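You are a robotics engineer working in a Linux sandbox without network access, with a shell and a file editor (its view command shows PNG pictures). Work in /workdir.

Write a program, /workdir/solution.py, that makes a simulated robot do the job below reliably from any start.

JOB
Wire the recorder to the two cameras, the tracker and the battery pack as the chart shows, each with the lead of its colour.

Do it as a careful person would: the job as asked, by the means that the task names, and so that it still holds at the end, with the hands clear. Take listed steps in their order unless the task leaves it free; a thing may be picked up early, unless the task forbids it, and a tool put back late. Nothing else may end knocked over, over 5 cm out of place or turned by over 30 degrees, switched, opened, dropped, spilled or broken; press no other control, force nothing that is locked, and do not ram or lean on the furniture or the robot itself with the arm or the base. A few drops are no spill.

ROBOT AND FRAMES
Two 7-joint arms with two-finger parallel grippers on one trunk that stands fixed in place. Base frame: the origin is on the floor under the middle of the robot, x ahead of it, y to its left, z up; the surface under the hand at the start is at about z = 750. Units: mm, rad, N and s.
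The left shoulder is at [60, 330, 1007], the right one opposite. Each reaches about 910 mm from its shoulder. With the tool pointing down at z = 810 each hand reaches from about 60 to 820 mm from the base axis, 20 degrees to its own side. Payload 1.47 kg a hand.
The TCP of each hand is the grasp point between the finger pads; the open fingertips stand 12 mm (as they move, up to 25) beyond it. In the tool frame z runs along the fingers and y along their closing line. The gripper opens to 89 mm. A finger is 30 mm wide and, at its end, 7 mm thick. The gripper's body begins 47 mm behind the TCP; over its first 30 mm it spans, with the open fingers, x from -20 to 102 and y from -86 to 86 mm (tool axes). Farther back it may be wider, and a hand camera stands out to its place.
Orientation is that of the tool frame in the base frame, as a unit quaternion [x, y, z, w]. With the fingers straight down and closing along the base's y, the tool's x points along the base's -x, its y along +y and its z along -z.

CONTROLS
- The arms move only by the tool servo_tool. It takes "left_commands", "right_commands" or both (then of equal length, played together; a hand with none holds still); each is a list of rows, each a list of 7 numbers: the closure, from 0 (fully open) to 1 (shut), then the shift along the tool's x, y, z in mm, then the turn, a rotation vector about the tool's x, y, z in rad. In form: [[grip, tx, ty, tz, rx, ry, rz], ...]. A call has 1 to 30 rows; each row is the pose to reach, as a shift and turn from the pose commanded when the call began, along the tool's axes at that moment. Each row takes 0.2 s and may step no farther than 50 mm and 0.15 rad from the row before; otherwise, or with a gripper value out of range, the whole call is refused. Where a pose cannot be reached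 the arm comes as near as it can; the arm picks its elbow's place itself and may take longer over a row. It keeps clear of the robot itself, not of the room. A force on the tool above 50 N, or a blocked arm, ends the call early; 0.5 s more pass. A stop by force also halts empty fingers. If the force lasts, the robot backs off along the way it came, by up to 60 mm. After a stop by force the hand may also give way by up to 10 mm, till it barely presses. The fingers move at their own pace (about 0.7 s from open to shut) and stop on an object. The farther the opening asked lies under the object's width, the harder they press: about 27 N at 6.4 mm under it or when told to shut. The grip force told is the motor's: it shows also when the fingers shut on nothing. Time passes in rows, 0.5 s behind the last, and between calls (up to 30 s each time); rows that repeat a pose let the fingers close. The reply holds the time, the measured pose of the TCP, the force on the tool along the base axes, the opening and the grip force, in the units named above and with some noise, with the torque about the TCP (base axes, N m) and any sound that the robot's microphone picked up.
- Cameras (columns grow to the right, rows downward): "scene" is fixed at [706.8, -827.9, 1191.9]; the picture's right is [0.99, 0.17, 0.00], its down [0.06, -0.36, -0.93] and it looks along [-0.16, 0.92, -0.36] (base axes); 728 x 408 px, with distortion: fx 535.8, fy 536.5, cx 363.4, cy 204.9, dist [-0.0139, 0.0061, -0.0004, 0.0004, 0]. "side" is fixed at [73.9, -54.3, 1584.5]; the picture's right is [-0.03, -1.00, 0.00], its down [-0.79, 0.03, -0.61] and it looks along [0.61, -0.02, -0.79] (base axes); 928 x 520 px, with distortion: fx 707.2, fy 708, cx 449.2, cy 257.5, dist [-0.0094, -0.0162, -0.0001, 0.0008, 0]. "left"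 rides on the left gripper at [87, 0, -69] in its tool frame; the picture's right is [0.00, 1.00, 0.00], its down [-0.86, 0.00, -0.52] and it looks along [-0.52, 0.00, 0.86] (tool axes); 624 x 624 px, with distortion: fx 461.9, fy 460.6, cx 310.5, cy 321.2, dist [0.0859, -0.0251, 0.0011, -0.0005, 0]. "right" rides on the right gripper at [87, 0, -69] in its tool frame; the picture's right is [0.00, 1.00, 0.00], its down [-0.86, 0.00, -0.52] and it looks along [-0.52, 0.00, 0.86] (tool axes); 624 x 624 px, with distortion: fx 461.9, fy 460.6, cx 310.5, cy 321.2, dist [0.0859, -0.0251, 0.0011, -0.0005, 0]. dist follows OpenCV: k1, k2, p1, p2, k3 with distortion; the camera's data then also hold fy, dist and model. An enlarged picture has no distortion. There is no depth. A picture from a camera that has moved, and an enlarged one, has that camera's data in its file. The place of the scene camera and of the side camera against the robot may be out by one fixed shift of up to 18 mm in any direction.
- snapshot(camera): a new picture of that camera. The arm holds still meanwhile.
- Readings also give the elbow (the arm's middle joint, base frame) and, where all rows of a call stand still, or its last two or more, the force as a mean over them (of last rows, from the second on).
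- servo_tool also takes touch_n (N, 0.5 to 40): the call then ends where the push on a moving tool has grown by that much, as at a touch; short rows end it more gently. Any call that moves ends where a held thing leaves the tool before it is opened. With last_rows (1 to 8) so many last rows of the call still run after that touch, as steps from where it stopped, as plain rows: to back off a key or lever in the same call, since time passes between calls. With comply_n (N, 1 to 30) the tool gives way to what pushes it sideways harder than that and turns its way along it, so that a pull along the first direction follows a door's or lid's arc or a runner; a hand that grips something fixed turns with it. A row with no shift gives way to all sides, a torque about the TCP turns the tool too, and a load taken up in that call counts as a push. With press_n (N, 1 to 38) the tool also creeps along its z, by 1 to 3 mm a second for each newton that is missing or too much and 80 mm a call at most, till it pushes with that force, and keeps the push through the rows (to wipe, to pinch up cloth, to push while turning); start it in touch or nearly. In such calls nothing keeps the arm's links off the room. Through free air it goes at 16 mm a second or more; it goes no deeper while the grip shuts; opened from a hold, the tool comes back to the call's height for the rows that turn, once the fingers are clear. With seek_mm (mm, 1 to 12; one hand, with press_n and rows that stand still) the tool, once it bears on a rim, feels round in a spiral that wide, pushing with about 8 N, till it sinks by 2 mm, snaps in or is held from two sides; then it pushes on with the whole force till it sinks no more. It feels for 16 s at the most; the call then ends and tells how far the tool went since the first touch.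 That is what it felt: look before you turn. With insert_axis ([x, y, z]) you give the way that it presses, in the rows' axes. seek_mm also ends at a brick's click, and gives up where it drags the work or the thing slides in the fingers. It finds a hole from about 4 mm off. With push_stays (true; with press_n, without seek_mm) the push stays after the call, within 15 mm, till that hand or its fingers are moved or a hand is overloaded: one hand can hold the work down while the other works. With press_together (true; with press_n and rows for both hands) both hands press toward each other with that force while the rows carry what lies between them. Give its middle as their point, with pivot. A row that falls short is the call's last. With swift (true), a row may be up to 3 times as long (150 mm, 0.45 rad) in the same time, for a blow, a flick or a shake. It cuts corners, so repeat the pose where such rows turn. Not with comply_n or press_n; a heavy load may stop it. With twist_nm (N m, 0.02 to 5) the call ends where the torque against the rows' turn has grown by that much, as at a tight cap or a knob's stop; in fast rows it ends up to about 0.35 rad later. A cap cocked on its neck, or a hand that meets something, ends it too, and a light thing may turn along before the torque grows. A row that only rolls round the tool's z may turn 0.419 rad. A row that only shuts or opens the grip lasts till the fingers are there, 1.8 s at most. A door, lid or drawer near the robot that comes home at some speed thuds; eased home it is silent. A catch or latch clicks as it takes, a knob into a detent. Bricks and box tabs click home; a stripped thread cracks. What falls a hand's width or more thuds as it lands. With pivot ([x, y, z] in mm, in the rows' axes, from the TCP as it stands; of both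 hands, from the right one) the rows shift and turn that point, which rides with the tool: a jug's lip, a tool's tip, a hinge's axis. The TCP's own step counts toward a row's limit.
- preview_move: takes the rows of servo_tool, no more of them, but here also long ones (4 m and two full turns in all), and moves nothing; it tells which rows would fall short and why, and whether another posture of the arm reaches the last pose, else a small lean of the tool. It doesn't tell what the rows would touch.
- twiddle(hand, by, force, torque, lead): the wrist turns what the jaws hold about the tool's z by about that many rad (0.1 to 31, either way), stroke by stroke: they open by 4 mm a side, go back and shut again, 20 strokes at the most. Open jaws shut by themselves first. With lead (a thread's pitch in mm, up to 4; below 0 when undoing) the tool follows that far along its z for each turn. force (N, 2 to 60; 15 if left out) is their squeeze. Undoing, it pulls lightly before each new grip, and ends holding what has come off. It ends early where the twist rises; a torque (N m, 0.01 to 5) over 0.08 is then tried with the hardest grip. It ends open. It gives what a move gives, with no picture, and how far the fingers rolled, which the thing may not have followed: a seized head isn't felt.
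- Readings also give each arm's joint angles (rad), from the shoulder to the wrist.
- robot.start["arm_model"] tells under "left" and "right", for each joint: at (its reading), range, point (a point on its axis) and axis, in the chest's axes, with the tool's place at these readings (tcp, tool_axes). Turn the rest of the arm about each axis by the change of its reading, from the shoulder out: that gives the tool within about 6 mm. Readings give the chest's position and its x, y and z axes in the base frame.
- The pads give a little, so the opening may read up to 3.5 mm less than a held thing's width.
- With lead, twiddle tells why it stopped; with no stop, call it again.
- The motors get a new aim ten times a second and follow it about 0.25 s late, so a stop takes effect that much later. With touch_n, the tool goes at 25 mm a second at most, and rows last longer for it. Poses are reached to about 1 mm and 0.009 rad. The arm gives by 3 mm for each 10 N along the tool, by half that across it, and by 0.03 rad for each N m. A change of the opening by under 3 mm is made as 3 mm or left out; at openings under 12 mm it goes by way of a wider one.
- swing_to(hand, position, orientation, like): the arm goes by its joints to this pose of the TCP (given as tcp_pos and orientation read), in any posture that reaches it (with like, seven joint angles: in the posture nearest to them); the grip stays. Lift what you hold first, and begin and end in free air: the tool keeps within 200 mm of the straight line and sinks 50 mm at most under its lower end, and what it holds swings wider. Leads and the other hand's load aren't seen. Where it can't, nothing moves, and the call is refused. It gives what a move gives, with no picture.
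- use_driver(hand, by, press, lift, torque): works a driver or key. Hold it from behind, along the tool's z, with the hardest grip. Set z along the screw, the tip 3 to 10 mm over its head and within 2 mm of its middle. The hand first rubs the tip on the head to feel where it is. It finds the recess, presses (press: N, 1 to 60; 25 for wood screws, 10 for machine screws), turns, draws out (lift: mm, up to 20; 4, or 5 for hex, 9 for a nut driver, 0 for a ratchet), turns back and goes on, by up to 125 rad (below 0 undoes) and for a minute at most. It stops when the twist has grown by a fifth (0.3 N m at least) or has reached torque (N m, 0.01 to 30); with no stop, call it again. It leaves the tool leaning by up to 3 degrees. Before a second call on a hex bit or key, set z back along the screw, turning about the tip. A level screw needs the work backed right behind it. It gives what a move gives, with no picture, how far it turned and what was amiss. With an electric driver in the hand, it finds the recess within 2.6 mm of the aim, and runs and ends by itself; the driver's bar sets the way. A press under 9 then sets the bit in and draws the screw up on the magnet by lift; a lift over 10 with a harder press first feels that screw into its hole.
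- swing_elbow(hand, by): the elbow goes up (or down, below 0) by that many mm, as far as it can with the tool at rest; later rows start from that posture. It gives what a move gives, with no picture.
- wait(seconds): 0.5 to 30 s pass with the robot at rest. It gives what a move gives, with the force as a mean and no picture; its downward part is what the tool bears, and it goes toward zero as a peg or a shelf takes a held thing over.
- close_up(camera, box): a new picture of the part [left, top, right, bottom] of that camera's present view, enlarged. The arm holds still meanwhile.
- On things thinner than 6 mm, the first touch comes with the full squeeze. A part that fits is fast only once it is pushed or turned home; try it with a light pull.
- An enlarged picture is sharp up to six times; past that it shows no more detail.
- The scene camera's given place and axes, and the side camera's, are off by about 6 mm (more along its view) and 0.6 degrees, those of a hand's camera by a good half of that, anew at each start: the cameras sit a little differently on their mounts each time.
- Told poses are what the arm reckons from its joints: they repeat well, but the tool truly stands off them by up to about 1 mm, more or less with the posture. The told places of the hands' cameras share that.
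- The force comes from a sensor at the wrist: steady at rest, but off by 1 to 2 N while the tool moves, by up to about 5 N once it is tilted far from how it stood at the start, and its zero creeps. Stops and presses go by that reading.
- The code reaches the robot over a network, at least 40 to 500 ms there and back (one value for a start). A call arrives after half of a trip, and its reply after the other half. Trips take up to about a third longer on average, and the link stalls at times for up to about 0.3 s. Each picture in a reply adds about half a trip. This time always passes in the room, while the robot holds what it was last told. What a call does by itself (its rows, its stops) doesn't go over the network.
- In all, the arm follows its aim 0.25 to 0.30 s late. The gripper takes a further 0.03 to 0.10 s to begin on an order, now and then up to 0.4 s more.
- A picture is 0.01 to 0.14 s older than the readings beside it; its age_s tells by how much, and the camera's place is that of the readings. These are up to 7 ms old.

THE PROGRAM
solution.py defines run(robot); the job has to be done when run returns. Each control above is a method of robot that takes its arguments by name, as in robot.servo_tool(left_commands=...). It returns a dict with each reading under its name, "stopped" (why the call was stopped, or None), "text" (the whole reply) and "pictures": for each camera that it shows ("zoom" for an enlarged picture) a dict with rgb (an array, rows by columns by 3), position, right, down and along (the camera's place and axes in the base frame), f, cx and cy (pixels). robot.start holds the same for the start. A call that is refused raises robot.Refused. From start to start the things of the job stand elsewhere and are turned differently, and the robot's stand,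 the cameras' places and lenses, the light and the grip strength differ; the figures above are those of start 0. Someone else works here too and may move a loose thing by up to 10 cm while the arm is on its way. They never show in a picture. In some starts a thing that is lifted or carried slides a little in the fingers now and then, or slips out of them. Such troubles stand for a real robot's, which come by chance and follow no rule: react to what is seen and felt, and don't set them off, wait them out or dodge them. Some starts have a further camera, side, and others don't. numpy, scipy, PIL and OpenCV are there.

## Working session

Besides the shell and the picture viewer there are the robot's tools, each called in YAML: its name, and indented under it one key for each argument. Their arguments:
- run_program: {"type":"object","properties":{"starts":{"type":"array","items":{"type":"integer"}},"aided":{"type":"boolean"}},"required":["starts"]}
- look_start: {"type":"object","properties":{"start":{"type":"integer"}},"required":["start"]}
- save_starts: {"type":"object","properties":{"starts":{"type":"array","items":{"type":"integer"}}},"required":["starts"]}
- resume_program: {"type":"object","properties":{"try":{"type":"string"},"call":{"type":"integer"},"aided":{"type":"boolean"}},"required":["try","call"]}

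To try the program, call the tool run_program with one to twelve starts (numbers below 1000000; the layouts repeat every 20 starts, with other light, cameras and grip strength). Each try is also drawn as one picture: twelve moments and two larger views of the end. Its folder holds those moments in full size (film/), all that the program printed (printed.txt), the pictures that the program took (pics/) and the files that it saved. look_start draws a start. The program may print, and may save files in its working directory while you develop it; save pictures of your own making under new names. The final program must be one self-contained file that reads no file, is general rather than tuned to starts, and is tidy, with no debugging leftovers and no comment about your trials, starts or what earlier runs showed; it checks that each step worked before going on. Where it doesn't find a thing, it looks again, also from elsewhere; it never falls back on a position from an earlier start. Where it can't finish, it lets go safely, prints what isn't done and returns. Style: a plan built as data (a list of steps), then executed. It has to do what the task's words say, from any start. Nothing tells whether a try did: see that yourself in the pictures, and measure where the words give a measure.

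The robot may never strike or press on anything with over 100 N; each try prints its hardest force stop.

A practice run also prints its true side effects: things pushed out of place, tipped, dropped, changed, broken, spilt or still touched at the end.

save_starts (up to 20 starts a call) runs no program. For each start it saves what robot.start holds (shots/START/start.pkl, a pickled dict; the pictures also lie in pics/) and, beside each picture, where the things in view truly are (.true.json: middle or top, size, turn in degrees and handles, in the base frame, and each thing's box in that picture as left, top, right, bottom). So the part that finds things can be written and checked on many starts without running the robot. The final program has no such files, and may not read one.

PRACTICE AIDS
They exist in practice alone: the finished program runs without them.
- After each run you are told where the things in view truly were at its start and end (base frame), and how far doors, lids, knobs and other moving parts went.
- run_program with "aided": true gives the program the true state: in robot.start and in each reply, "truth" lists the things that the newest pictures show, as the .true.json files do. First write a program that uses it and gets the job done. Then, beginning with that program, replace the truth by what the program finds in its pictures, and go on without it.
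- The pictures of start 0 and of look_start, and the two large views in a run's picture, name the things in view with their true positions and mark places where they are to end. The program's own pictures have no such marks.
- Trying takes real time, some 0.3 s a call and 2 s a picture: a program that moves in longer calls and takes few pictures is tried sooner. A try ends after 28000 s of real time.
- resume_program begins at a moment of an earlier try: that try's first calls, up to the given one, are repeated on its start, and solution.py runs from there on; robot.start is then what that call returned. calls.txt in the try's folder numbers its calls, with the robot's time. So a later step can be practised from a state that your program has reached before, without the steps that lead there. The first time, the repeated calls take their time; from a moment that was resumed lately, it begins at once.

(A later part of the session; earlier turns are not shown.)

View /workdir/runs/040_start303/film.png

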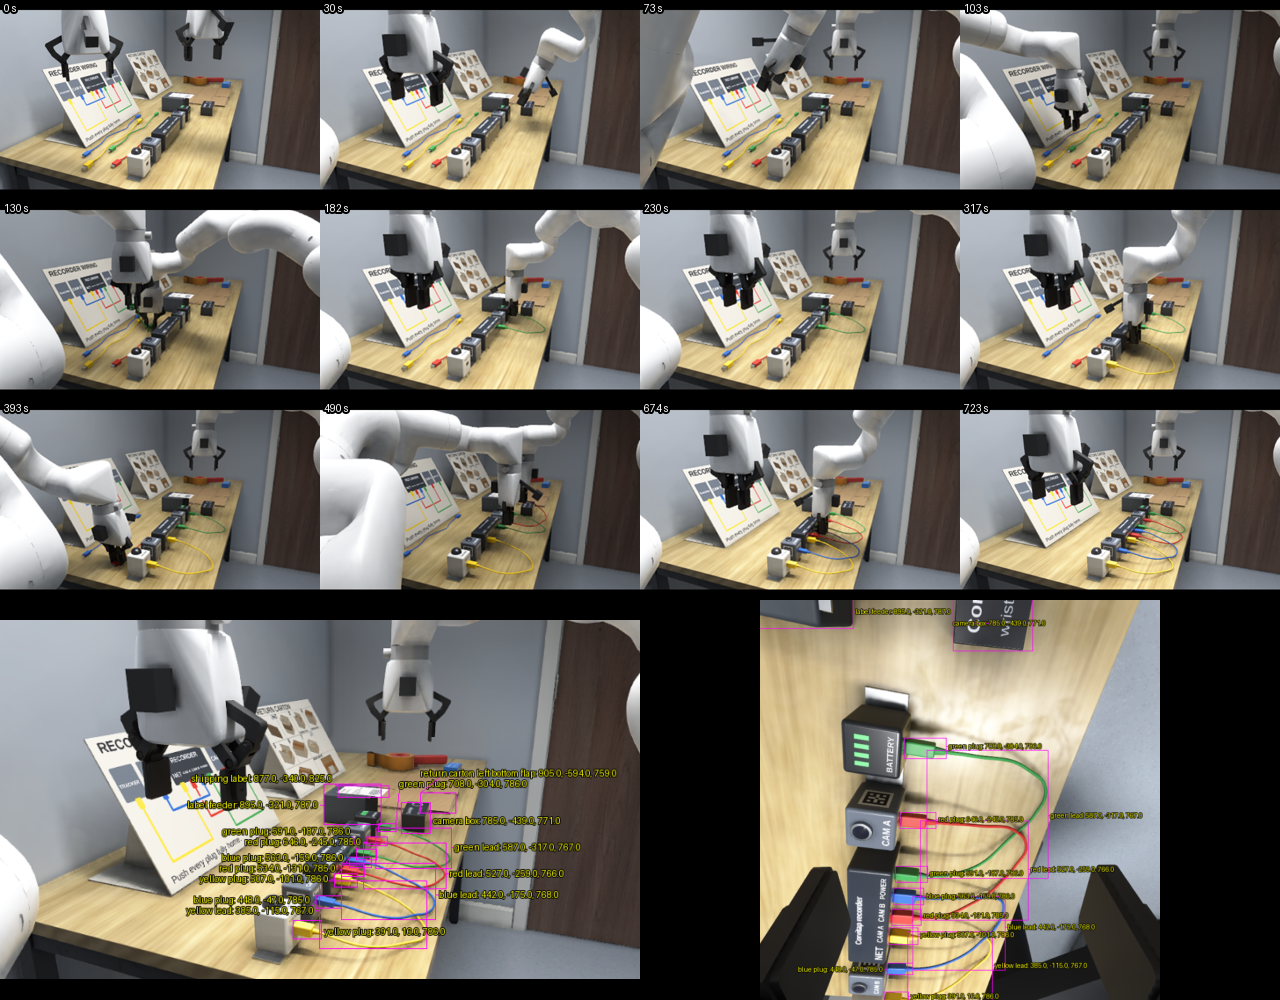

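run_program:
  starts: [310,311,312,313,314,315,316,317,318,319]

```text
start 310: the program ran to its end; ended at 712 s after 468 calls; force stops 0; side effects: none; picture: runs/041_start310/film.png
truly, at the start (base frame, mm): yellow lead middle [697.0, 33.0, 753.0]; yellow plug middle [836.0, -99.0, 757.0], turned -137.0 degrees; yellow plug middle [557.0, 164.0, 757.0], turned 46.0 degrees; red lead middle [644.0, -112.0, 752.0]; red plug middle [515.0, 28.0, 755.0], turned 43.0 degrees; red plug middle [773.0, -251.0, 755.0], turned -137.0 degrees; blue lead middle [770.0, -39.0, 752.0]; blue plug middle [887.0, -189.0, 755.0], turned -141.0 degrees; blue plug middle [652.0, 107.0, 755.0], turned 39.0 degrees; green lead middle [705.0, -66.0, 752.0]; green plug middle [573.0, 72.0, 756.0], turned 44.0 degrees; green plug middle [837.0, -203.0, 756.0], turned -136.0 degrees; wiring chart middle [817.0, 143.0, 883.0], turned -49.0 degrees
truly, at the end (base frame, mm): yellow lead middle [385.0, -116.0, 766.0]; yellow plug middle [507.0, -101.0, 785.0], turned -45.0 degrees; yellow plug middle [391.0, 16.0, 786.0], turned -45.0 degrees; red lead middle [528.0, -259.0, 767.0]; red plug middle [534.0, -131.0, 786.0], turned -45.0 degrees; red plug middle [647.0, -245.0, 786.0], turned -45.0 degrees; blue lead middle [443.0, -175.0, 768.0]; blue plug middle [562.0, -159.0, 786.0], turned -45.0 degrees; blue plug middle [449.0, -47.0, 786.0], turned -45.0 degrees; green lead middle [587.0, -317.0, 767.0]; green plug middle [591.0, -187.0, 786.0], turned -45.0 degrees; green plug middle [708.0, -304.0, 786.0], turned -45.0 degrees; shipping label middle [877.0, -340.0, 825.0], turned -45.0 degrees; camera box middle [785.0, -439.0, 771.0], turned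 -41.0 degrees; label feeder middle [895.0, -321.0, 787.0], turned -45.0 degrees; return carton left bottom flap middle [905.0, -594.0, 759.0], turned to 0.0 degrees (shut 90.0, open 0.0)
truly, parts that move: return carton left bottom flap turns from 90 (shut) to 0 (open) degrees: 0 at the start, 0 to 0 on the way, 0 at the end; return carton left wall turns from 90 (shut) to 0 (open) degrees: 2 at the start, 2 to 2 on the way, 2 at the end
find the rail
read the chart
look over the table
lay the green lead ready
take one of its plugs
take its other plug
carry it over the rail
plug it into the recorder POWER socket
plug it into the battery socket
check the sockets and look over the table
lay the yellow lead ready
take one of its plugs
take its other plug
carry it over the rail
plug it into the tracker socket
plug it into the recorder NET socket
check the sockets and look over the table
lay the red lead ready
take one of its plugs
take its other plug
carry it over the rail
plug it into the recorder CAM A socket
plug it into the camera A socket
check the sockets and look over the table
lay the blue lead ready
take one of its plugs
take its other plug
carry it over the rail
plug it into the camera B socket
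plug it into the recorder CAM B socket
check the sockets and look over the table
All four leads are plugged in.

start 311: the program ran to its end; ended at 720 s after 475 calls; force stops 0; side effects: none; picture: runs/041_start311/film.png
truly, at the start (base frame, mm): yellow lead middle [686.0, 79.0, 753.0]; yellow plug middle [839.0, -36.0, 757.0], turned -131.0 degrees; yellow plug middle [532.0, 194.0, 757.0], turned 51.0 degrees; red lead middle [585.0, -25.0, 752.0]; red plug middle [460.0, 118.0, 755.0], turned 41.0 degrees; red plug middle [710.0, -168.0, 755.0], turned -139.0 degrees; blue lead middle [768.0, -7.0, 753.0]; blue plug middle [882.0, -153.0, 755.0], turned -137.0 degrees; blue plug middle [634.0, 107.0, 755.0], turned 69.0 degrees; green lead middle [676.0, -24.0, 752.0]; green plug middle [541.0, 111.0, 756.0], turned 45.0 degrees; green plug middle [811.0, -159.0, 756.0], turned -135.0 degrees
truly, at the end (base frame, mm): yellow lead middle [384.0, -115.0, 767.0]; yellow plug middle [507.0, -101.0, 786.0], turned -45.0 degrees; yellow plug middle [391.0, 16.0, 786.0], turned -45.0 degrees; red lead middle [528.0, -259.0, 767.0]; red plug middle [534.0, -131.0, 786.0], turned -45.0 degrees; red plug middle [646.0, -245.0, 786.0], turned -45.0 degrees; blue lead middle [445.0, -172.0, 764.0]; blue plug middle [563.0, -159.0, 786.0], turned -45.0 degrees; blue plug middle [448.0, -47.0, 786.0], turned -45.0 degrees; green lead middle [587.0, -317.0, 767.0]; green plug middle [591.0, -187.0, 786.0], turned -45.0 degrees; green plug middle [707.0, -304.0, 786.0], turned -45.0 degrees; shipping label middle [877.0, -340.0, 825.0], turned -45.0 degrees; camera box middle [785.0, -439.0, 771.0], turned -41.0 degrees; label feeder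 middle [895.0, -321.0, 787.0], turned -45.0 degrees; return carton left top flap middle [1032.0, -467.0, 759.0], turned to 0.0 degrees (shut 90.0, open 0.0)
truly, parts that move: return carton left bottom flap turns from 90 (shut) to 0 (open) degrees: 0 at the start, 0 to 0 on the way, 0 at the end; return carton left top flap turns from 90 (shut) to 0 (open) degrees: 0 at the start, 0 to 0 on the way, 0 at the end
find the rail
read the chart
look over the table
lay the green lead ready
take one of its plugs
take its other plug
carry it over the rail
plug it into the recorder POWER socket
plug it into the battery socket
check the sockets and look over the table
lay the red lead ready
take one of its plugs
take its other plug
carry it over the rail
plug it into the recorder CAM A socket
plug it into the camera A socket
check the sockets and look over the table
lay the blue lead ready
take one of its plugs
take its other plug
carry it over the rail
plug it into the camera B socket
plug it into the recorder CAM B socket
check the sockets and look over the table
lay the yellow lead ready
take one of its plugs
take its other plug
carry it over the rail
plug it into the tracker socket
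plug it into the recorder NET socket
check the sockets and look over the table
All four leads are plugged in.

start 312: the program ran to its end; ended at 817 s after 544 calls; force stops 0; side effects: none; picture: runs/041_start312/film.png
truly, at the start (base frame, mm): yellow lead middle [638.0, 31.0, 753.0]; yellow plug middle [780.0, -99.0, 757.0], turned -132.0 degrees; yellow plug middle [496.0, 161.0, 757.0], turned 48.0 degrees; red lead middle [669.0, -118.0, 753.0]; red plug middle [520.0, 1.0, 758.0], turned 52.0 degrees; red plug middle [818.0, -236.0, 755.0], turned -128.0 degrees; blue lead middle [707.0, 54.0, 752.0]; blue plug middle [839.0, -83.0, 755.0], turned -136.0 degrees; blue plug middle [575.0, 190.0, 755.0], turned 44.0 degrees; green lead middle [581.0, -75.0, 752.0]; green plug middle [446.0, 60.0, 756.0], turned 45.0 degrees; green plug middle [716.0, -210.0, 756.0], turned -135.0 degrees
truly, at the end (base frame, mm): yellow lead middle [385.0, -115.0, 767.0]; yellow plug middle [507.0, -101.0, 786.0], turned -45.0 degrees; yellow plug middle [391.0, 16.0, 786.0], turned -45.0 degrees; red lead middle [528.0, -259.0, 767.0]; red plug middle [534.0, -131.0, 786.0], turned -45.0 degrees; red plug middle [646.0, -245.0, 785.0], turned -45.0 degrees; blue lead middle [442.0, -174.0, 768.0]; blue plug middle [562.0, -159.0, 786.0], turned -45.0 degrees; blue plug middle [448.0, -47.0, 786.0], turned -45.0 degrees; green lead middle [585.0, -317.0, 767.0]; green plug middle [591.0, -187.0, 786.0], turned -45.0 degrees; green plug middle [707.0, -304.0, 785.0], turned -45.0 degrees; shipping label middle [877.0, -340.0, 825.0], turned -45.0 degrees; camera box middle [785.0, -439.0, 771.0], turned -41.0 degrees; label feeder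 middle [895.0, -321.0, 787.0], turned -45.0 degrees; return carton left bottom flap middle [905.0, -594.0, 759.0], turned to 0.0 degrees (shut 90.0, open 0.0)
truly, parts that move: return carton left bottom flap turns from 90 (shut) to 0 (open) degrees: 0 at the start, 0 to 0 on the way, 0 at the end; return carton left wall turns from 90 (shut) to 0 (open) degrees: 2 at the start, 2 to 2 on the way, 2 at the end
find the rail
read the chart
look over the table
lay the yellow lead ready
take one of its plugs
take its other plug
carry it over the rail
plug it into the tracker socket
plug it into the recorder NET socket
check the sockets and look over the table
lay the blue lead ready
take one of its plugs
take its other plug
carry it over the rail
plug it into the camera B socket
plug it into the recorder CAM B socket
check the sockets and look over the table
lay the red lead ready
take one of its plugs
take its other plug
carry it over the rail
plug it into the recorder CAM A socket
plug it into the camera A socket
check the sockets and look over the table
lay the green lead ready
take one of its plugs
take its other plug
carry it over the rail
plug it into the recorder POWER socket
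plug it into the battery socket
check the sockets and look over the table
All four leads are plugged in.

start 313: the program ran to its end; ended at 753 s after 471 calls; force stops 0; side effects: none; picture: runs/041_start313/film.png
truly, at the start (base frame, mm): yellow lead middle [699.0, 38.0, 753.0]; yellow plug middle [814.0, -116.0, 757.0], turned -142.0 degrees; yellow plug middle [584.0, 193.0, 757.0], turned 37.0 degrees; red lead middle [601.0, -11.0, 752.0]; red plug middle [475.0, 132.0, 755.0], turned 41.0 degrees; red plug middle [726.0, -153.0, 755.0], turned -140.0 degrees; blue lead middle [779.0, -30.0, 753.0]; blue plug middle [892.0, -180.0, 755.0], turned -141.0 degrees; blue plug middle [645.0, 93.0, 755.0], turned 62.0 degrees; green lead middle [688.0, -71.0, 752.0]; green plug middle [574.0, 83.0, 756.0], turned 36.0 degrees; green plug middle [797.0, -227.0, 756.0], turned -150.0 degrees
truly, at the end (base frame, mm): yellow lead middle [385.0, -116.0, 767.0]; yellow plug middle [507.0, -101.0, 786.0], turned -45.0 degrees; yellow plug middle [391.0, 16.0, 786.0], turned -45.0 degrees; red lead middle [529.0, -259.0, 767.0]; red plug middle [534.0, -131.0, 786.0], turned -45.0 degrees; red plug middle [646.0, -245.0, 786.0], turned -45.0 degrees; blue lead middle [445.0, -173.0, 764.0]; blue plug middle [562.0, -159.0, 786.0], turned -45.0 degrees; blue plug middle [448.0, -47.0, 786.0], turned -45.0 degrees; green lead middle [586.0, -317.0, 769.0]; green plug middle [591.0, -187.0, 786.0], turned -45.0 degrees; green plug middle [707.0, -304.0, 786.0], turned -45.0 degrees; shipping label middle [877.0, -340.0, 825.0], turned -45.0 degrees; camera box middle [785.0, -439.0, 771.0], turned -41.0 degrees; label feeder middle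 [895.0, -321.0, 787.0], turned -45.0 degrees; return carton left bottom flap middle [905.0, -594.0, 759.0], turned to 0.0 degrees (shut 90.0, open 0.0)
truly, parts that move: return carton left bottom flap turns from 90 (shut) to 0 (open) degrees: 0 at the start, 0 to 0 on the way, 0 at the end; return carton left wall turns from 90 (shut) to 0 (open) degrees: 2 at the start, 2 to 2 on the way, 2 at the end
find the rail
read the chart
look over the table
lay the red lead ready
take one of its plugs
take its other plug
carry it over the rail
plug it into the recorder CAM A socket
plug it into the camera A socket
check the sockets and look over the table
lay the green lead ready
take one of its plugs
take its other plug
carry it over the rail
plug it into the recorder POWER socket
plug it into the battery socket
check the sockets and look over the table
lay the blue lead ready
take one of its plugs
take its other plug
carry it over the rail
plug it into the camera B socket
plug it into the recorder CAM B socket
check the sockets and look over the table
lay the yellow lead ready
take one of its plugs
take its other plug
carry it over the rail
plug it into the tracker socket
plug it into the recorder NET socket
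check the sockets and look over the table
All four leads are plugged in.

start 314: the program ran to its end; ended at 905 s after 468 calls; force stops 0; side effects: none; picture: runs/041_start314/film.png
truly, at the start (base frame, mm): yellow lead middle [638.0, 35.0, 753.0]; yellow plug middle [781.0, -94.0, 757.0], turned -132.0 degrees; yellow plug middle [496.0, 164.0, 757.0], turned 48.0 degrees; red lead middle [554.0, -43.0, 752.0]; red plug middle [420.0, 93.0, 755.0], turned 45.0 degrees; red plug middle [687.0, -178.0, 755.0], turned -135.0 degrees; blue lead middle [695.0, 72.0, 752.0]; blue plug middle [839.0, -53.0, 755.0], turned -131.0 degrees; blue plug middle [553.0, 197.0, 755.0], turned 49.0 degrees; green lead middle [621.0, -19.0, 752.0]; green plug middle [475.0, 103.0, 756.0], turned 50.0 degrees; green plug middle [767.0, -142.0, 756.0], turned -130.0 degrees
truly, at the end (base frame, mm): yellow lead middle [384.0, -115.0, 767.0]; yellow plug middle [507.0, -101.0, 786.0], turned -45.0 degrees; yellow plug middle [391.0, 16.0, 786.0], turned -45.0 degrees; red lead middle [527.0, -259.0, 767.0]; red plug middle [534.0, -131.0, 786.0], turned -45.0 degrees; red plug middle [646.0, -245.0, 785.0], turned -45.0 degrees; blue lead middle [443.0, -175.0, 767.0]; blue plug middle [562.0, -159.0, 785.0], turned -45.0 degrees; blue plug middle [448.0, -47.0, 786.0], turned -45.0 degrees; green lead middle [587.0, -317.0, 766.0]; green plug middle [591.0, -187.0, 786.0], turned -45.0 degrees; green plug middle [708.0, -304.0, 786.0], turned -45.0 degrees; shipping label middle [877.0, -340.0, 825.0], turned -45.0 degrees; camera box middle [785.0, -439.0, 771.0], turned -41.0 degrees; label feeder middle [895.0, -321.0, 787.0], turned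 -45.0 degrees; return carton left bottom flap middle [905.0, -594.0, 759.0], turned to 0.0 degrees (shut 90.0, open 0.0)
truly, parts that move: return carton left bottom flap turns from 90 (shut) to 0 (open) degrees: 0 at the start, 0 to 0 on the way, 0 at the end; return carton left wall turns from 90 (shut) to 0 (open) degrees: 2 at the start, 2 to 2 on the way, 2 at the end
find the rail
read the chart
look over the table
lay the yellow lead ready
take one of its plugs
take its other plug
carry it over the rail
plug it into the tracker socket
plug it into the recorder NET socket
check the sockets and look over the table
lay the blue lead ready
take one of its plugs
take its other plug
carry it over the rail
plug it into the camera B socket
plug it into the recorder CAM B socket
check the sockets and look over the table
lay the green lead ready
take one of its plugs
take its other plug
carry it over the rail
plug it into the recorder POWER socket
plug it into the battery socket
check the sockets and look over the table
lay the red lead ready
take one of its plugs
take its other plug
carry it over the rail
plug it into the recorder CAM A socket
plug it into the camera A socket
check the sockets and look over the table
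All four leads are plugged in.

start 315: the program ran to its end; ended at 852 s after 478 calls; force stops 0; side effects: none; picture: runs/041_start315/film.png
truly, at the start (base frame, mm): yellow lead middle [664.0, 31.0, 753.0]; yellow plug middle [791.0, -113.0, 757.0], turned -139.0 degrees; yellow plug middle [539.0, 176.0, 757.0], turned 41.0 degrees; red lead middle [595.0, -39.0, 752.0]; red plug middle [471.0, 105.0, 755.0], turned 41.0 degrees; red plug middle [719.0, -183.0, 755.0], turned -139.0 degrees; blue lead middle [768.0, -5.0, 752.0]; blue plug middle [895.0, -147.0, 755.0], turned -138.0 degrees; blue plug middle [642.0, 136.0, 755.0], turned 42.0 degrees; green lead middle [714.0, -62.0, 752.0]; green plug middle [565.0, 58.0, 756.0], turned 52.0 degrees; green plug middle [864.0, -180.0, 756.0], turned -128.0 degrees; wiring chart middle [783.0, 176.0, 883.0], turned -45.0 degrees
truly, at the end (base frame, mm): yellow lead middle [384.0, -115.0, 766.0]; yellow plug middle [507.0, -101.0, 785.0], turned -45.0 degrees; yellow plug middle [391.0, 16.0, 786.0], turned -45.0 degrees; red lead middle [528.0, -259.0, 767.0]; red plug middle [534.0, -131.0, 786.0], turned -45.0 degrees; red plug middle [646.0, -245.0, 786.0], turned -45.0 degrees; blue lead middle [443.0, -175.0, 768.0]; blue plug middle [563.0, -159.0, 786.0], turned -45.0 degrees; blue plug middle [449.0, -47.0, 786.0], turned -45.0 degrees; green lead middle [586.0, -317.0, 767.0]; green plug middle [591.0, -187.0, 786.0], turned -45.0 degrees; green plug middle [708.0, -304.0, 786.0], turned -45.0 degrees; shipping label middle [877.0, -340.0, 825.0], turned -45.0 degrees; camera box middle [785.0, -439.0, 771.0], turned -41.0 degrees; label feeder middle [895.0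, -321.0, 787.0], turned -45.0 degrees; return carton left wall middle [969.0, -530.0, 759.0], turned to 2.0 degrees (shut 90.0, open 0.0)
truly, parts that move: return carton left wall turns from 90 (shut) to 0 (open) degrees: 2 at the start, 2 to 2 on the way, 2 at the end; return carton left bottom flap turns from 90 (shut) to 0 (open) degrees: 0 at the start, 0 to 0 on the way, 0 at the end
find the rail
read the chart
look over the table
lay the yellow lead ready
take one of its plugs
take its other plug
carry it over the rail
plug it into the tracker socket
plug it into the recorder NET socket
check the sockets and look over the table
lay the green lead ready
take one of its plugs
take its other plug
carry it over the rail
plug it into the recorder POWER socket
plug it into the battery socket
check the sockets and look over the table
lay the red lead ready
take one of its plugs
take its other plug
carry it over the rail
plug it into the recorder CAM A socket
plug it into the camera A socket
check the sockets and look over the table
lay the blue lead ready
take one of its plugs
take its other plug
carry it over the rail
plug it into the camera B socket
plug it into the recorder CAM B socket
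check the sockets and look over the table
All four leads are plugged in.

start 316: the program ran to its end; ended at 900 s after 589 calls; force stops 0; side effects: none; picture: runs/041_start316/film.png
truly, at the start (base frame, mm): yellow lead middle [655.0, 56.0, 753.0]; yellow plug middle [793.0, -79.0, 757.0], turned -134.0 degrees; yellow plug middle [518.0, 190.0, 757.0], turned 46.0 degrees; red lead middle [640.0, -55.0, 753.0]; red plug middle [513.0, 82.0, 755.0], turned 51.0 degrees; red plug middle [758.0, -200.0, 755.0], turned -137.0 degrees; blue lead middle [734.0, 70.0, 752.0]; blue plug middle [870.0, -63.0, 755.0], turned -134.0 degrees; blue plug middle [598.0, 202.0, 755.0], turned 46.0 degrees; green lead middle [702.0, -98.0, 752.0]; green plug middle [550.0, 14.0, 756.0], turned 49.0 degrees; green plug middle [852.0, -216.0, 756.0], turned -127.0 degrees
truly, at the end (base frame, mm): yellow lead middle [385.0, -115.0, 766.0]; yellow plug middle [507.0, -101.0, 785.0], turned -45.0 degrees; yellow plug middle [391.0, 16.0, 786.0], turned -45.0 degrees; red lead middle [532.0, -259.0, 764.0]; red plug middle [534.0, -131.0, 786.0], turned -45.0 degrees; red plug middle [646.0, -245.0, 786.0], turned -45.0 degrees; blue lead middle [443.0, -174.0, 768.0]; blue plug middle [562.0, -159.0, 785.0], turned -45.0 degrees; blue plug middle [448.0, -47.0, 786.0], turned -45.0 degrees; green lead middle [587.0, -318.0, 767.0]; green plug middle [591.0, -187.0, 786.0], turned -45.0 degrees; green plug middle [707.0, -304.0, 785.0], turned -45.0 degrees; shipping label middle [877.0, -340.0, 825.0], turned -45.0 degrees; camera box middle [785.0, -439.0, 771.0], turned -41.0 degrees; label feeder middle [895.0, -321.0, 787.0], turned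 -45.0 degrees; return carton left bottom flap middle [905.0, -594.0, 759.0], turned to 0.0 degrees (shut 90.0, open 0.0)
truly, parts that move: return carton left bottom flap turns from 90 (shut) to 0 (open) degrees: 0 at the start, 0 to 0 on the way, 0 at the end; return carton left wall turns from 90 (shut) to 0 (open) degrees: 2 at the start, 2 to 2 on the way, 2 at the end
find the rail
read the chart
look over the table
lay the red lead ready
take one of its plugs
take its other plug
carry it over the rail
plug it into the recorder CAM A socket
plug it into the camera A socket
Planning anew: the red plug slipped out of the right hand.
look over the table
lay the green lead ready
take one of its plugs
take its other plug
carry it over the rail
plug it into the recorder POWER socket
plug it into the battery socket
check the sockets and look over the table
lay the yellow lead ready
take one of its plugs
take its other plug
carry it over the rail
plug it into the tracker socket
plug it into the recorder NET socket
check the sockets and look over the table
lay the blue lead ready
take one of its plugs
take its other plug
carry it over the rail
plug it into the camera B socket
plug it into the recorder CAM B socket
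check the sockets and look over the table
lay the red lead ready
take one of its plugs
plug it into its socket
check the sockets and look over the table
All four leads are plugged in.

start 317: the program ran to its end; ended at 841 s after 548 calls; force stops 0; side effects: none; picture: runs/041_start317/film.png
truly, at the start (base frame, mm): yellow lead middle [649.0, 42.0, 753.0]; yellow plug middle [787.0, -92.0, 757.0], turned -134.0 degrees; yellow plug middle [511.0, 177.0, 757.0], turned 46.0 degrees; red lead middle [626.0, -112.0, 752.0]; red plug middle [492.0, 23.0, 755.0], turned 45.0 degrees; red plug middle [760.0, -245.0, 755.0], turned -135.0 degrees; blue lead middle [767.0, -14.0, 752.0]; blue plug middle [900.0, -150.0, 755.0], turned -136.0 degrees; blue plug middle [634.0, 122.0, 755.0], turned 44.0 degrees; green lead middle [705.0, -82.0, 752.0]; green plug middle [588.0, 68.0, 756.0], turned 38.0 degrees; green plug middle [823.0, -233.0, 756.0], turned -142.0 degrees
truly, at the end (base frame, mm): yellow lead middle [385.0, -116.0, 766.0]; yellow plug middle [507.0, -101.0, 785.0], turned -45.0 degrees; yellow plug middle [391.0, 16.0, 786.0], turned -44.0 degrees; red lead middle [529.0, -259.0, 767.0]; red plug middle [534.0, -130.0, 786.0], turned -45.0 degrees; red plug middle [646.0, -245.0, 785.0], turned -45.0 degrees; blue lead middle [443.0, -175.0, 768.0]; blue plug middle [562.0, -159.0, 786.0], turned -45.0 degrees; blue plug middle [448.0, -47.0, 786.0], turned -45.0 degrees; green lead middle [588.0, -318.0, 766.0]; green plug middle [591.0, -187.0, 785.0], turned -45.0 degrees; green plug middle [708.0, -304.0, 786.0], turned -44.0 degrees; shipping label middle [877.0, -340.0, 825.0], turned -45.0 degrees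; camera box middle [785.0, -439.0, 771.0], turned -41.0 degrees; label feeder middle [895.0, -321.0, 787.0], turned -45.0 degrees
truly, parts that move: return carton left wall turns from 90 (shut) to 0 (open) degrees: 2 at the start, 2 to 2 on the way, 2 at the end
find the rail
read the chart
look over the table
lay the green lead ready
take one of its plugs
take its other plug
carry it over the rail
plug it into the recorder POWER socket
plug it into the battery socket
check the sockets and look over the table
lay the yellow lead ready
take one of its plugs
take its other plug
carry it over the rail
plug it into the tracker socket
plug it into the recorder NET socket
check the sockets and look over the table
lay the blue lead ready
take one of its plugs
take its other plug
carry it over the rail
plug it into the camera B socket
plug it into the recorder CAM B socket
check the sockets and look over the table
lay the red lead ready
take one of its plugs
take its other plug
carry it over the rail
plug it into the recorder CAM A socket
plug it into the camera A socket
check the sockets and look over the table
All four leads are plugged in.

start 318: the program ran to its end; ended at 862 s after 455 calls; force stops 0; side effects: none; picture: runs/041_start318/film.png
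truly, at the start (base frame, mm): yellow lead middle [667.0, 59.0, 753.0]; yellow plug middle [792.0, -88.0, 757.0], turned -140.0 degrees; yellow plug middle [543.0, 206.0, 757.0], turned 40.0 degrees; red lead middle [633.0, -62.0, 752.0]; red plug middle [504.0, 76.0, 755.0], turned 39.0 degrees; red plug middle [762.0, -198.0, 755.0], turned -138.0 degrees; blue lead middle [792.0, -46.0, 752.0]; blue plug middle [911.0, -194.0, 755.0], turned -141.0 degrees; blue plug middle [672.0, 101.0, 755.0], turned 39.0 degrees; green lead middle [600.0, -3.0, 754.0]; green plug middle [499.0, 152.0, 756.0], turned 36.0 degrees; green plug middle [704.0, -156.0, 757.0], turned -142.0 degrees
truly, at the end (base frame, mm): yellow lead middle [385.0, -116.0, 767.0]; yellow plug middle [507.0, -101.0, 786.0], turned -45.0 degrees; yellow plug middle [391.0, 16.0, 786.0], turned -45.0 degrees; red lead middle [528.0, -259.0, 767.0]; red plug middle [534.0, -131.0, 786.0], turned -45.0 degrees; red plug middle [646.0, -245.0, 785.0], turned -45.0 degrees; blue lead middle [443.0, -174.0, 769.0]; blue plug middle [562.0, -159.0, 786.0], turned -45.0 degrees; blue plug middle [448.0, -47.0, 786.0], turned -45.0 degrees; green lead middle [587.0, -318.0, 767.0]; green plug middle [591.0, -187.0, 786.0], turned -45.0 degrees; green plug middle [708.0, -304.0, 786.0], turned -45.0 degrees; shipping label middle [877.0, -340.0, 825.0], turned -45.0 degrees; camera box middle [785.0, -439.0, 771.0], turned -41.0 degrees; label feeder middle [895.0, -321.0, 787.0], turned -45.0 degrees; return carton left bottom flap middle [905.0, -594.0, 759.0], turned to 0.0 degrees (shut 90.0, open 0.0)
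truly, parts that move: return carton left bottom flap turns from 90 (shut) to 0 (open) degrees: 0 at the start, 0 to 0 on the way, 0 at the end; return carton left wall turns from 90 (shut) to 0 (open) degrees: 2 at the start, 2 to 2 on the way, 2 at the end
find the rail
read the chart
look over the table
lay the green lead ready
take one of its plugs
take its other plug
carry it over the rail
plug it into the recorder POWER socket
plug it into the battery socket
check the sockets and look over the table
lay the red lead ready
take one of its plugs
take its other plug
carry it over the rail
plug it into the recorder CAM A socket
plug it into the camera A socket
check the sockets and look over the table
lay the yellow lead ready
take one of its plugs
take its other plug
carry it over the rail
plug it into the tracker socket
plug it into the recorder NET socket
check the sockets and look over the table
lay the blue lead ready
take one of its plugs
take its other plug
carry it over the rail
plug it into the camera B socket
plug it into the recorder CAM B socket
check the sockets and look over the table
All four leads are plugged in.

start 319: the program ran to its end; ended at 614 s after 432 calls; force stops 0; side effects: none; picture: runs/041_start319/film.png
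truly, at the start (base frame, mm): yellow lead middle [671.0, 49.0, 753.0]; yellow plug middle [784.0, -107.0, 757.0], turned -144.0 degrees; yellow plug middle [557.0, 204.0, 757.0], turned 36.0 degrees; red lead middle [616.0, -54.0, 752.0]; red plug middle [478.0, 78.0, 755.0], turned 46.0 degrees; red plug middle [753.0, -185.0, 755.0], turned -134.0 degrees; blue lead middle [748.0, -15.0, 752.0]; blue plug middle [863.0, -166.0, 755.0], turned -143.0 degrees; blue plug middle [634.0, 136.0, 755.0], turned 37.0 degrees; green lead middle [687.0, -76.0, 752.0]; green plug middle [561.0, 67.0, 756.0], turned 41.0 degrees; green plug middle [813.0, -219.0, 756.0], turned -139.0 degrees
truly, at the end (base frame, mm): yellow lead middle [385.0, -115.0, 767.0]; yellow plug middle [507.0, -101.0, 786.0], turned -44.0 degrees; yellow plug middle [391.0, 16.0, 786.0], turned -45.0 degrees; red lead middle [528.0, -259.0, 767.0]; red plug middle [534.0, -131.0, 786.0], turned -45.0 degrees; red plug middle [646.0, -245.0, 785.0], turned -45.0 degrees; blue lead middle [443.0, -174.0, 768.0]; blue plug middle [563.0, -159.0, 786.0], turned -45.0 degrees; blue plug middle [448.0, -46.0, 786.0], turned -45.0 degrees; green lead middle [587.0, -317.0, 767.0]; green plug middle [591.0, -187.0, 786.0], turned -45.0 degrees; green plug middle [708.0, -304.0, 786.0], turned -45.0 degrees; shipping label middle [877.0, -340.0, 825.0], turned -45.0 degrees; camera box middle [785.0, -439.0, 771.0], turned -41.0 degrees; label feeder middle [895.0, -321.0, 787.0], turned -45.0 degrees; return carton left bottom flap middle [905.0, -594.0, 759.0], turned to 0.0 degrees (shut 90.0, open 0.0)
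truly, parts that move: return carton left bottom flap turns from 90 (shut) to 0 (open) degrees: 0 at the start, 0 to 0 on the way, 0 at the end; return carton left wall turns from 90 (shut) to 0 (open) degrees: 2 at the start, 2 to 2 on the way, 2 at the end
find the rail
read the chart
look over the table
lay the green lead ready
take one of its plugs
take its other plug
carry it over the rail
plug it into the recorder POWER socket
plug it into the battery socket
check the sockets and look over the table
lay the red lead ready
take one of its plugs
take its other plug
carry it over the rail
plug it into the recorder CAM A socket
plug it into the camera A socket
check the sockets and look over the table
lay the yellow lead ready
take one of its plugs
take its other plug
carry it over the rail
plug it into the tracker socket
plug it into the recorder NET socket
check the sockets and look over the table
lay the blue lead ready
take one of its plugs
take its other plug
carry it over the rail
plug it into the camera B socket
plug it into the recorder CAM B socket
check the sockets and look over the table
All four leads are plugged in.
```

View /workdir/runs/041_start316/film.png

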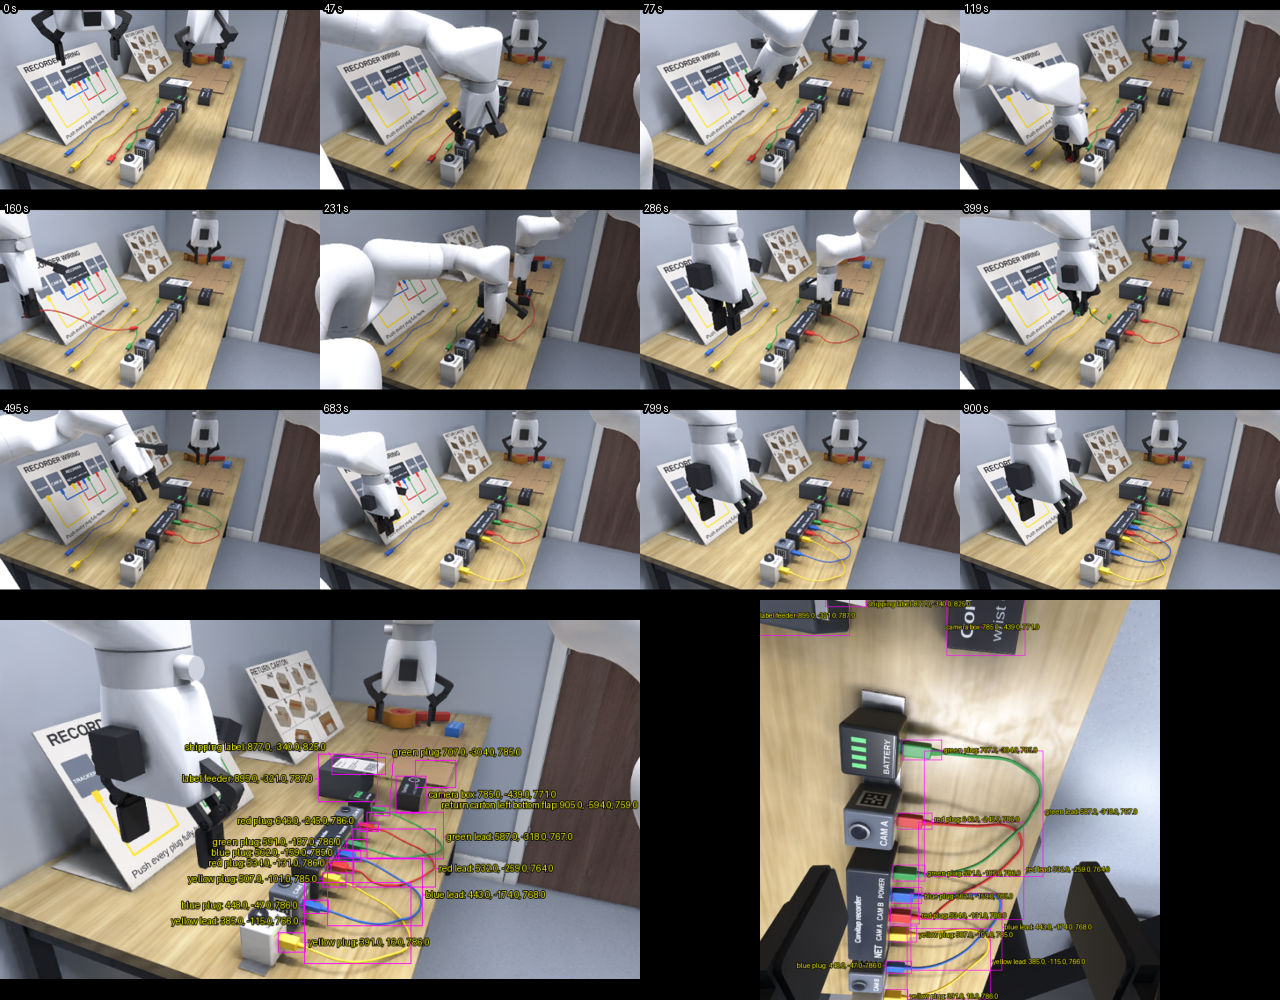

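```bash
cd /workdir; cmp solution.py dev/final_040.py && echo same; grep -cE "LOG|_pk|#dev|open\(|pickle|truth" solution.py; grep -n -iE "slip|thud|fell|left the|stopped|over.*N" runs/041_start316/calls.txt runs/040_start303/calls.txt | cut -c1-220 | head; grep -l "Planning anew" runs/04[01]_start*/printed.txt
```

```text
same
0
runs/040_start303/printed.txt
runs/041_start316/printed.txt
```

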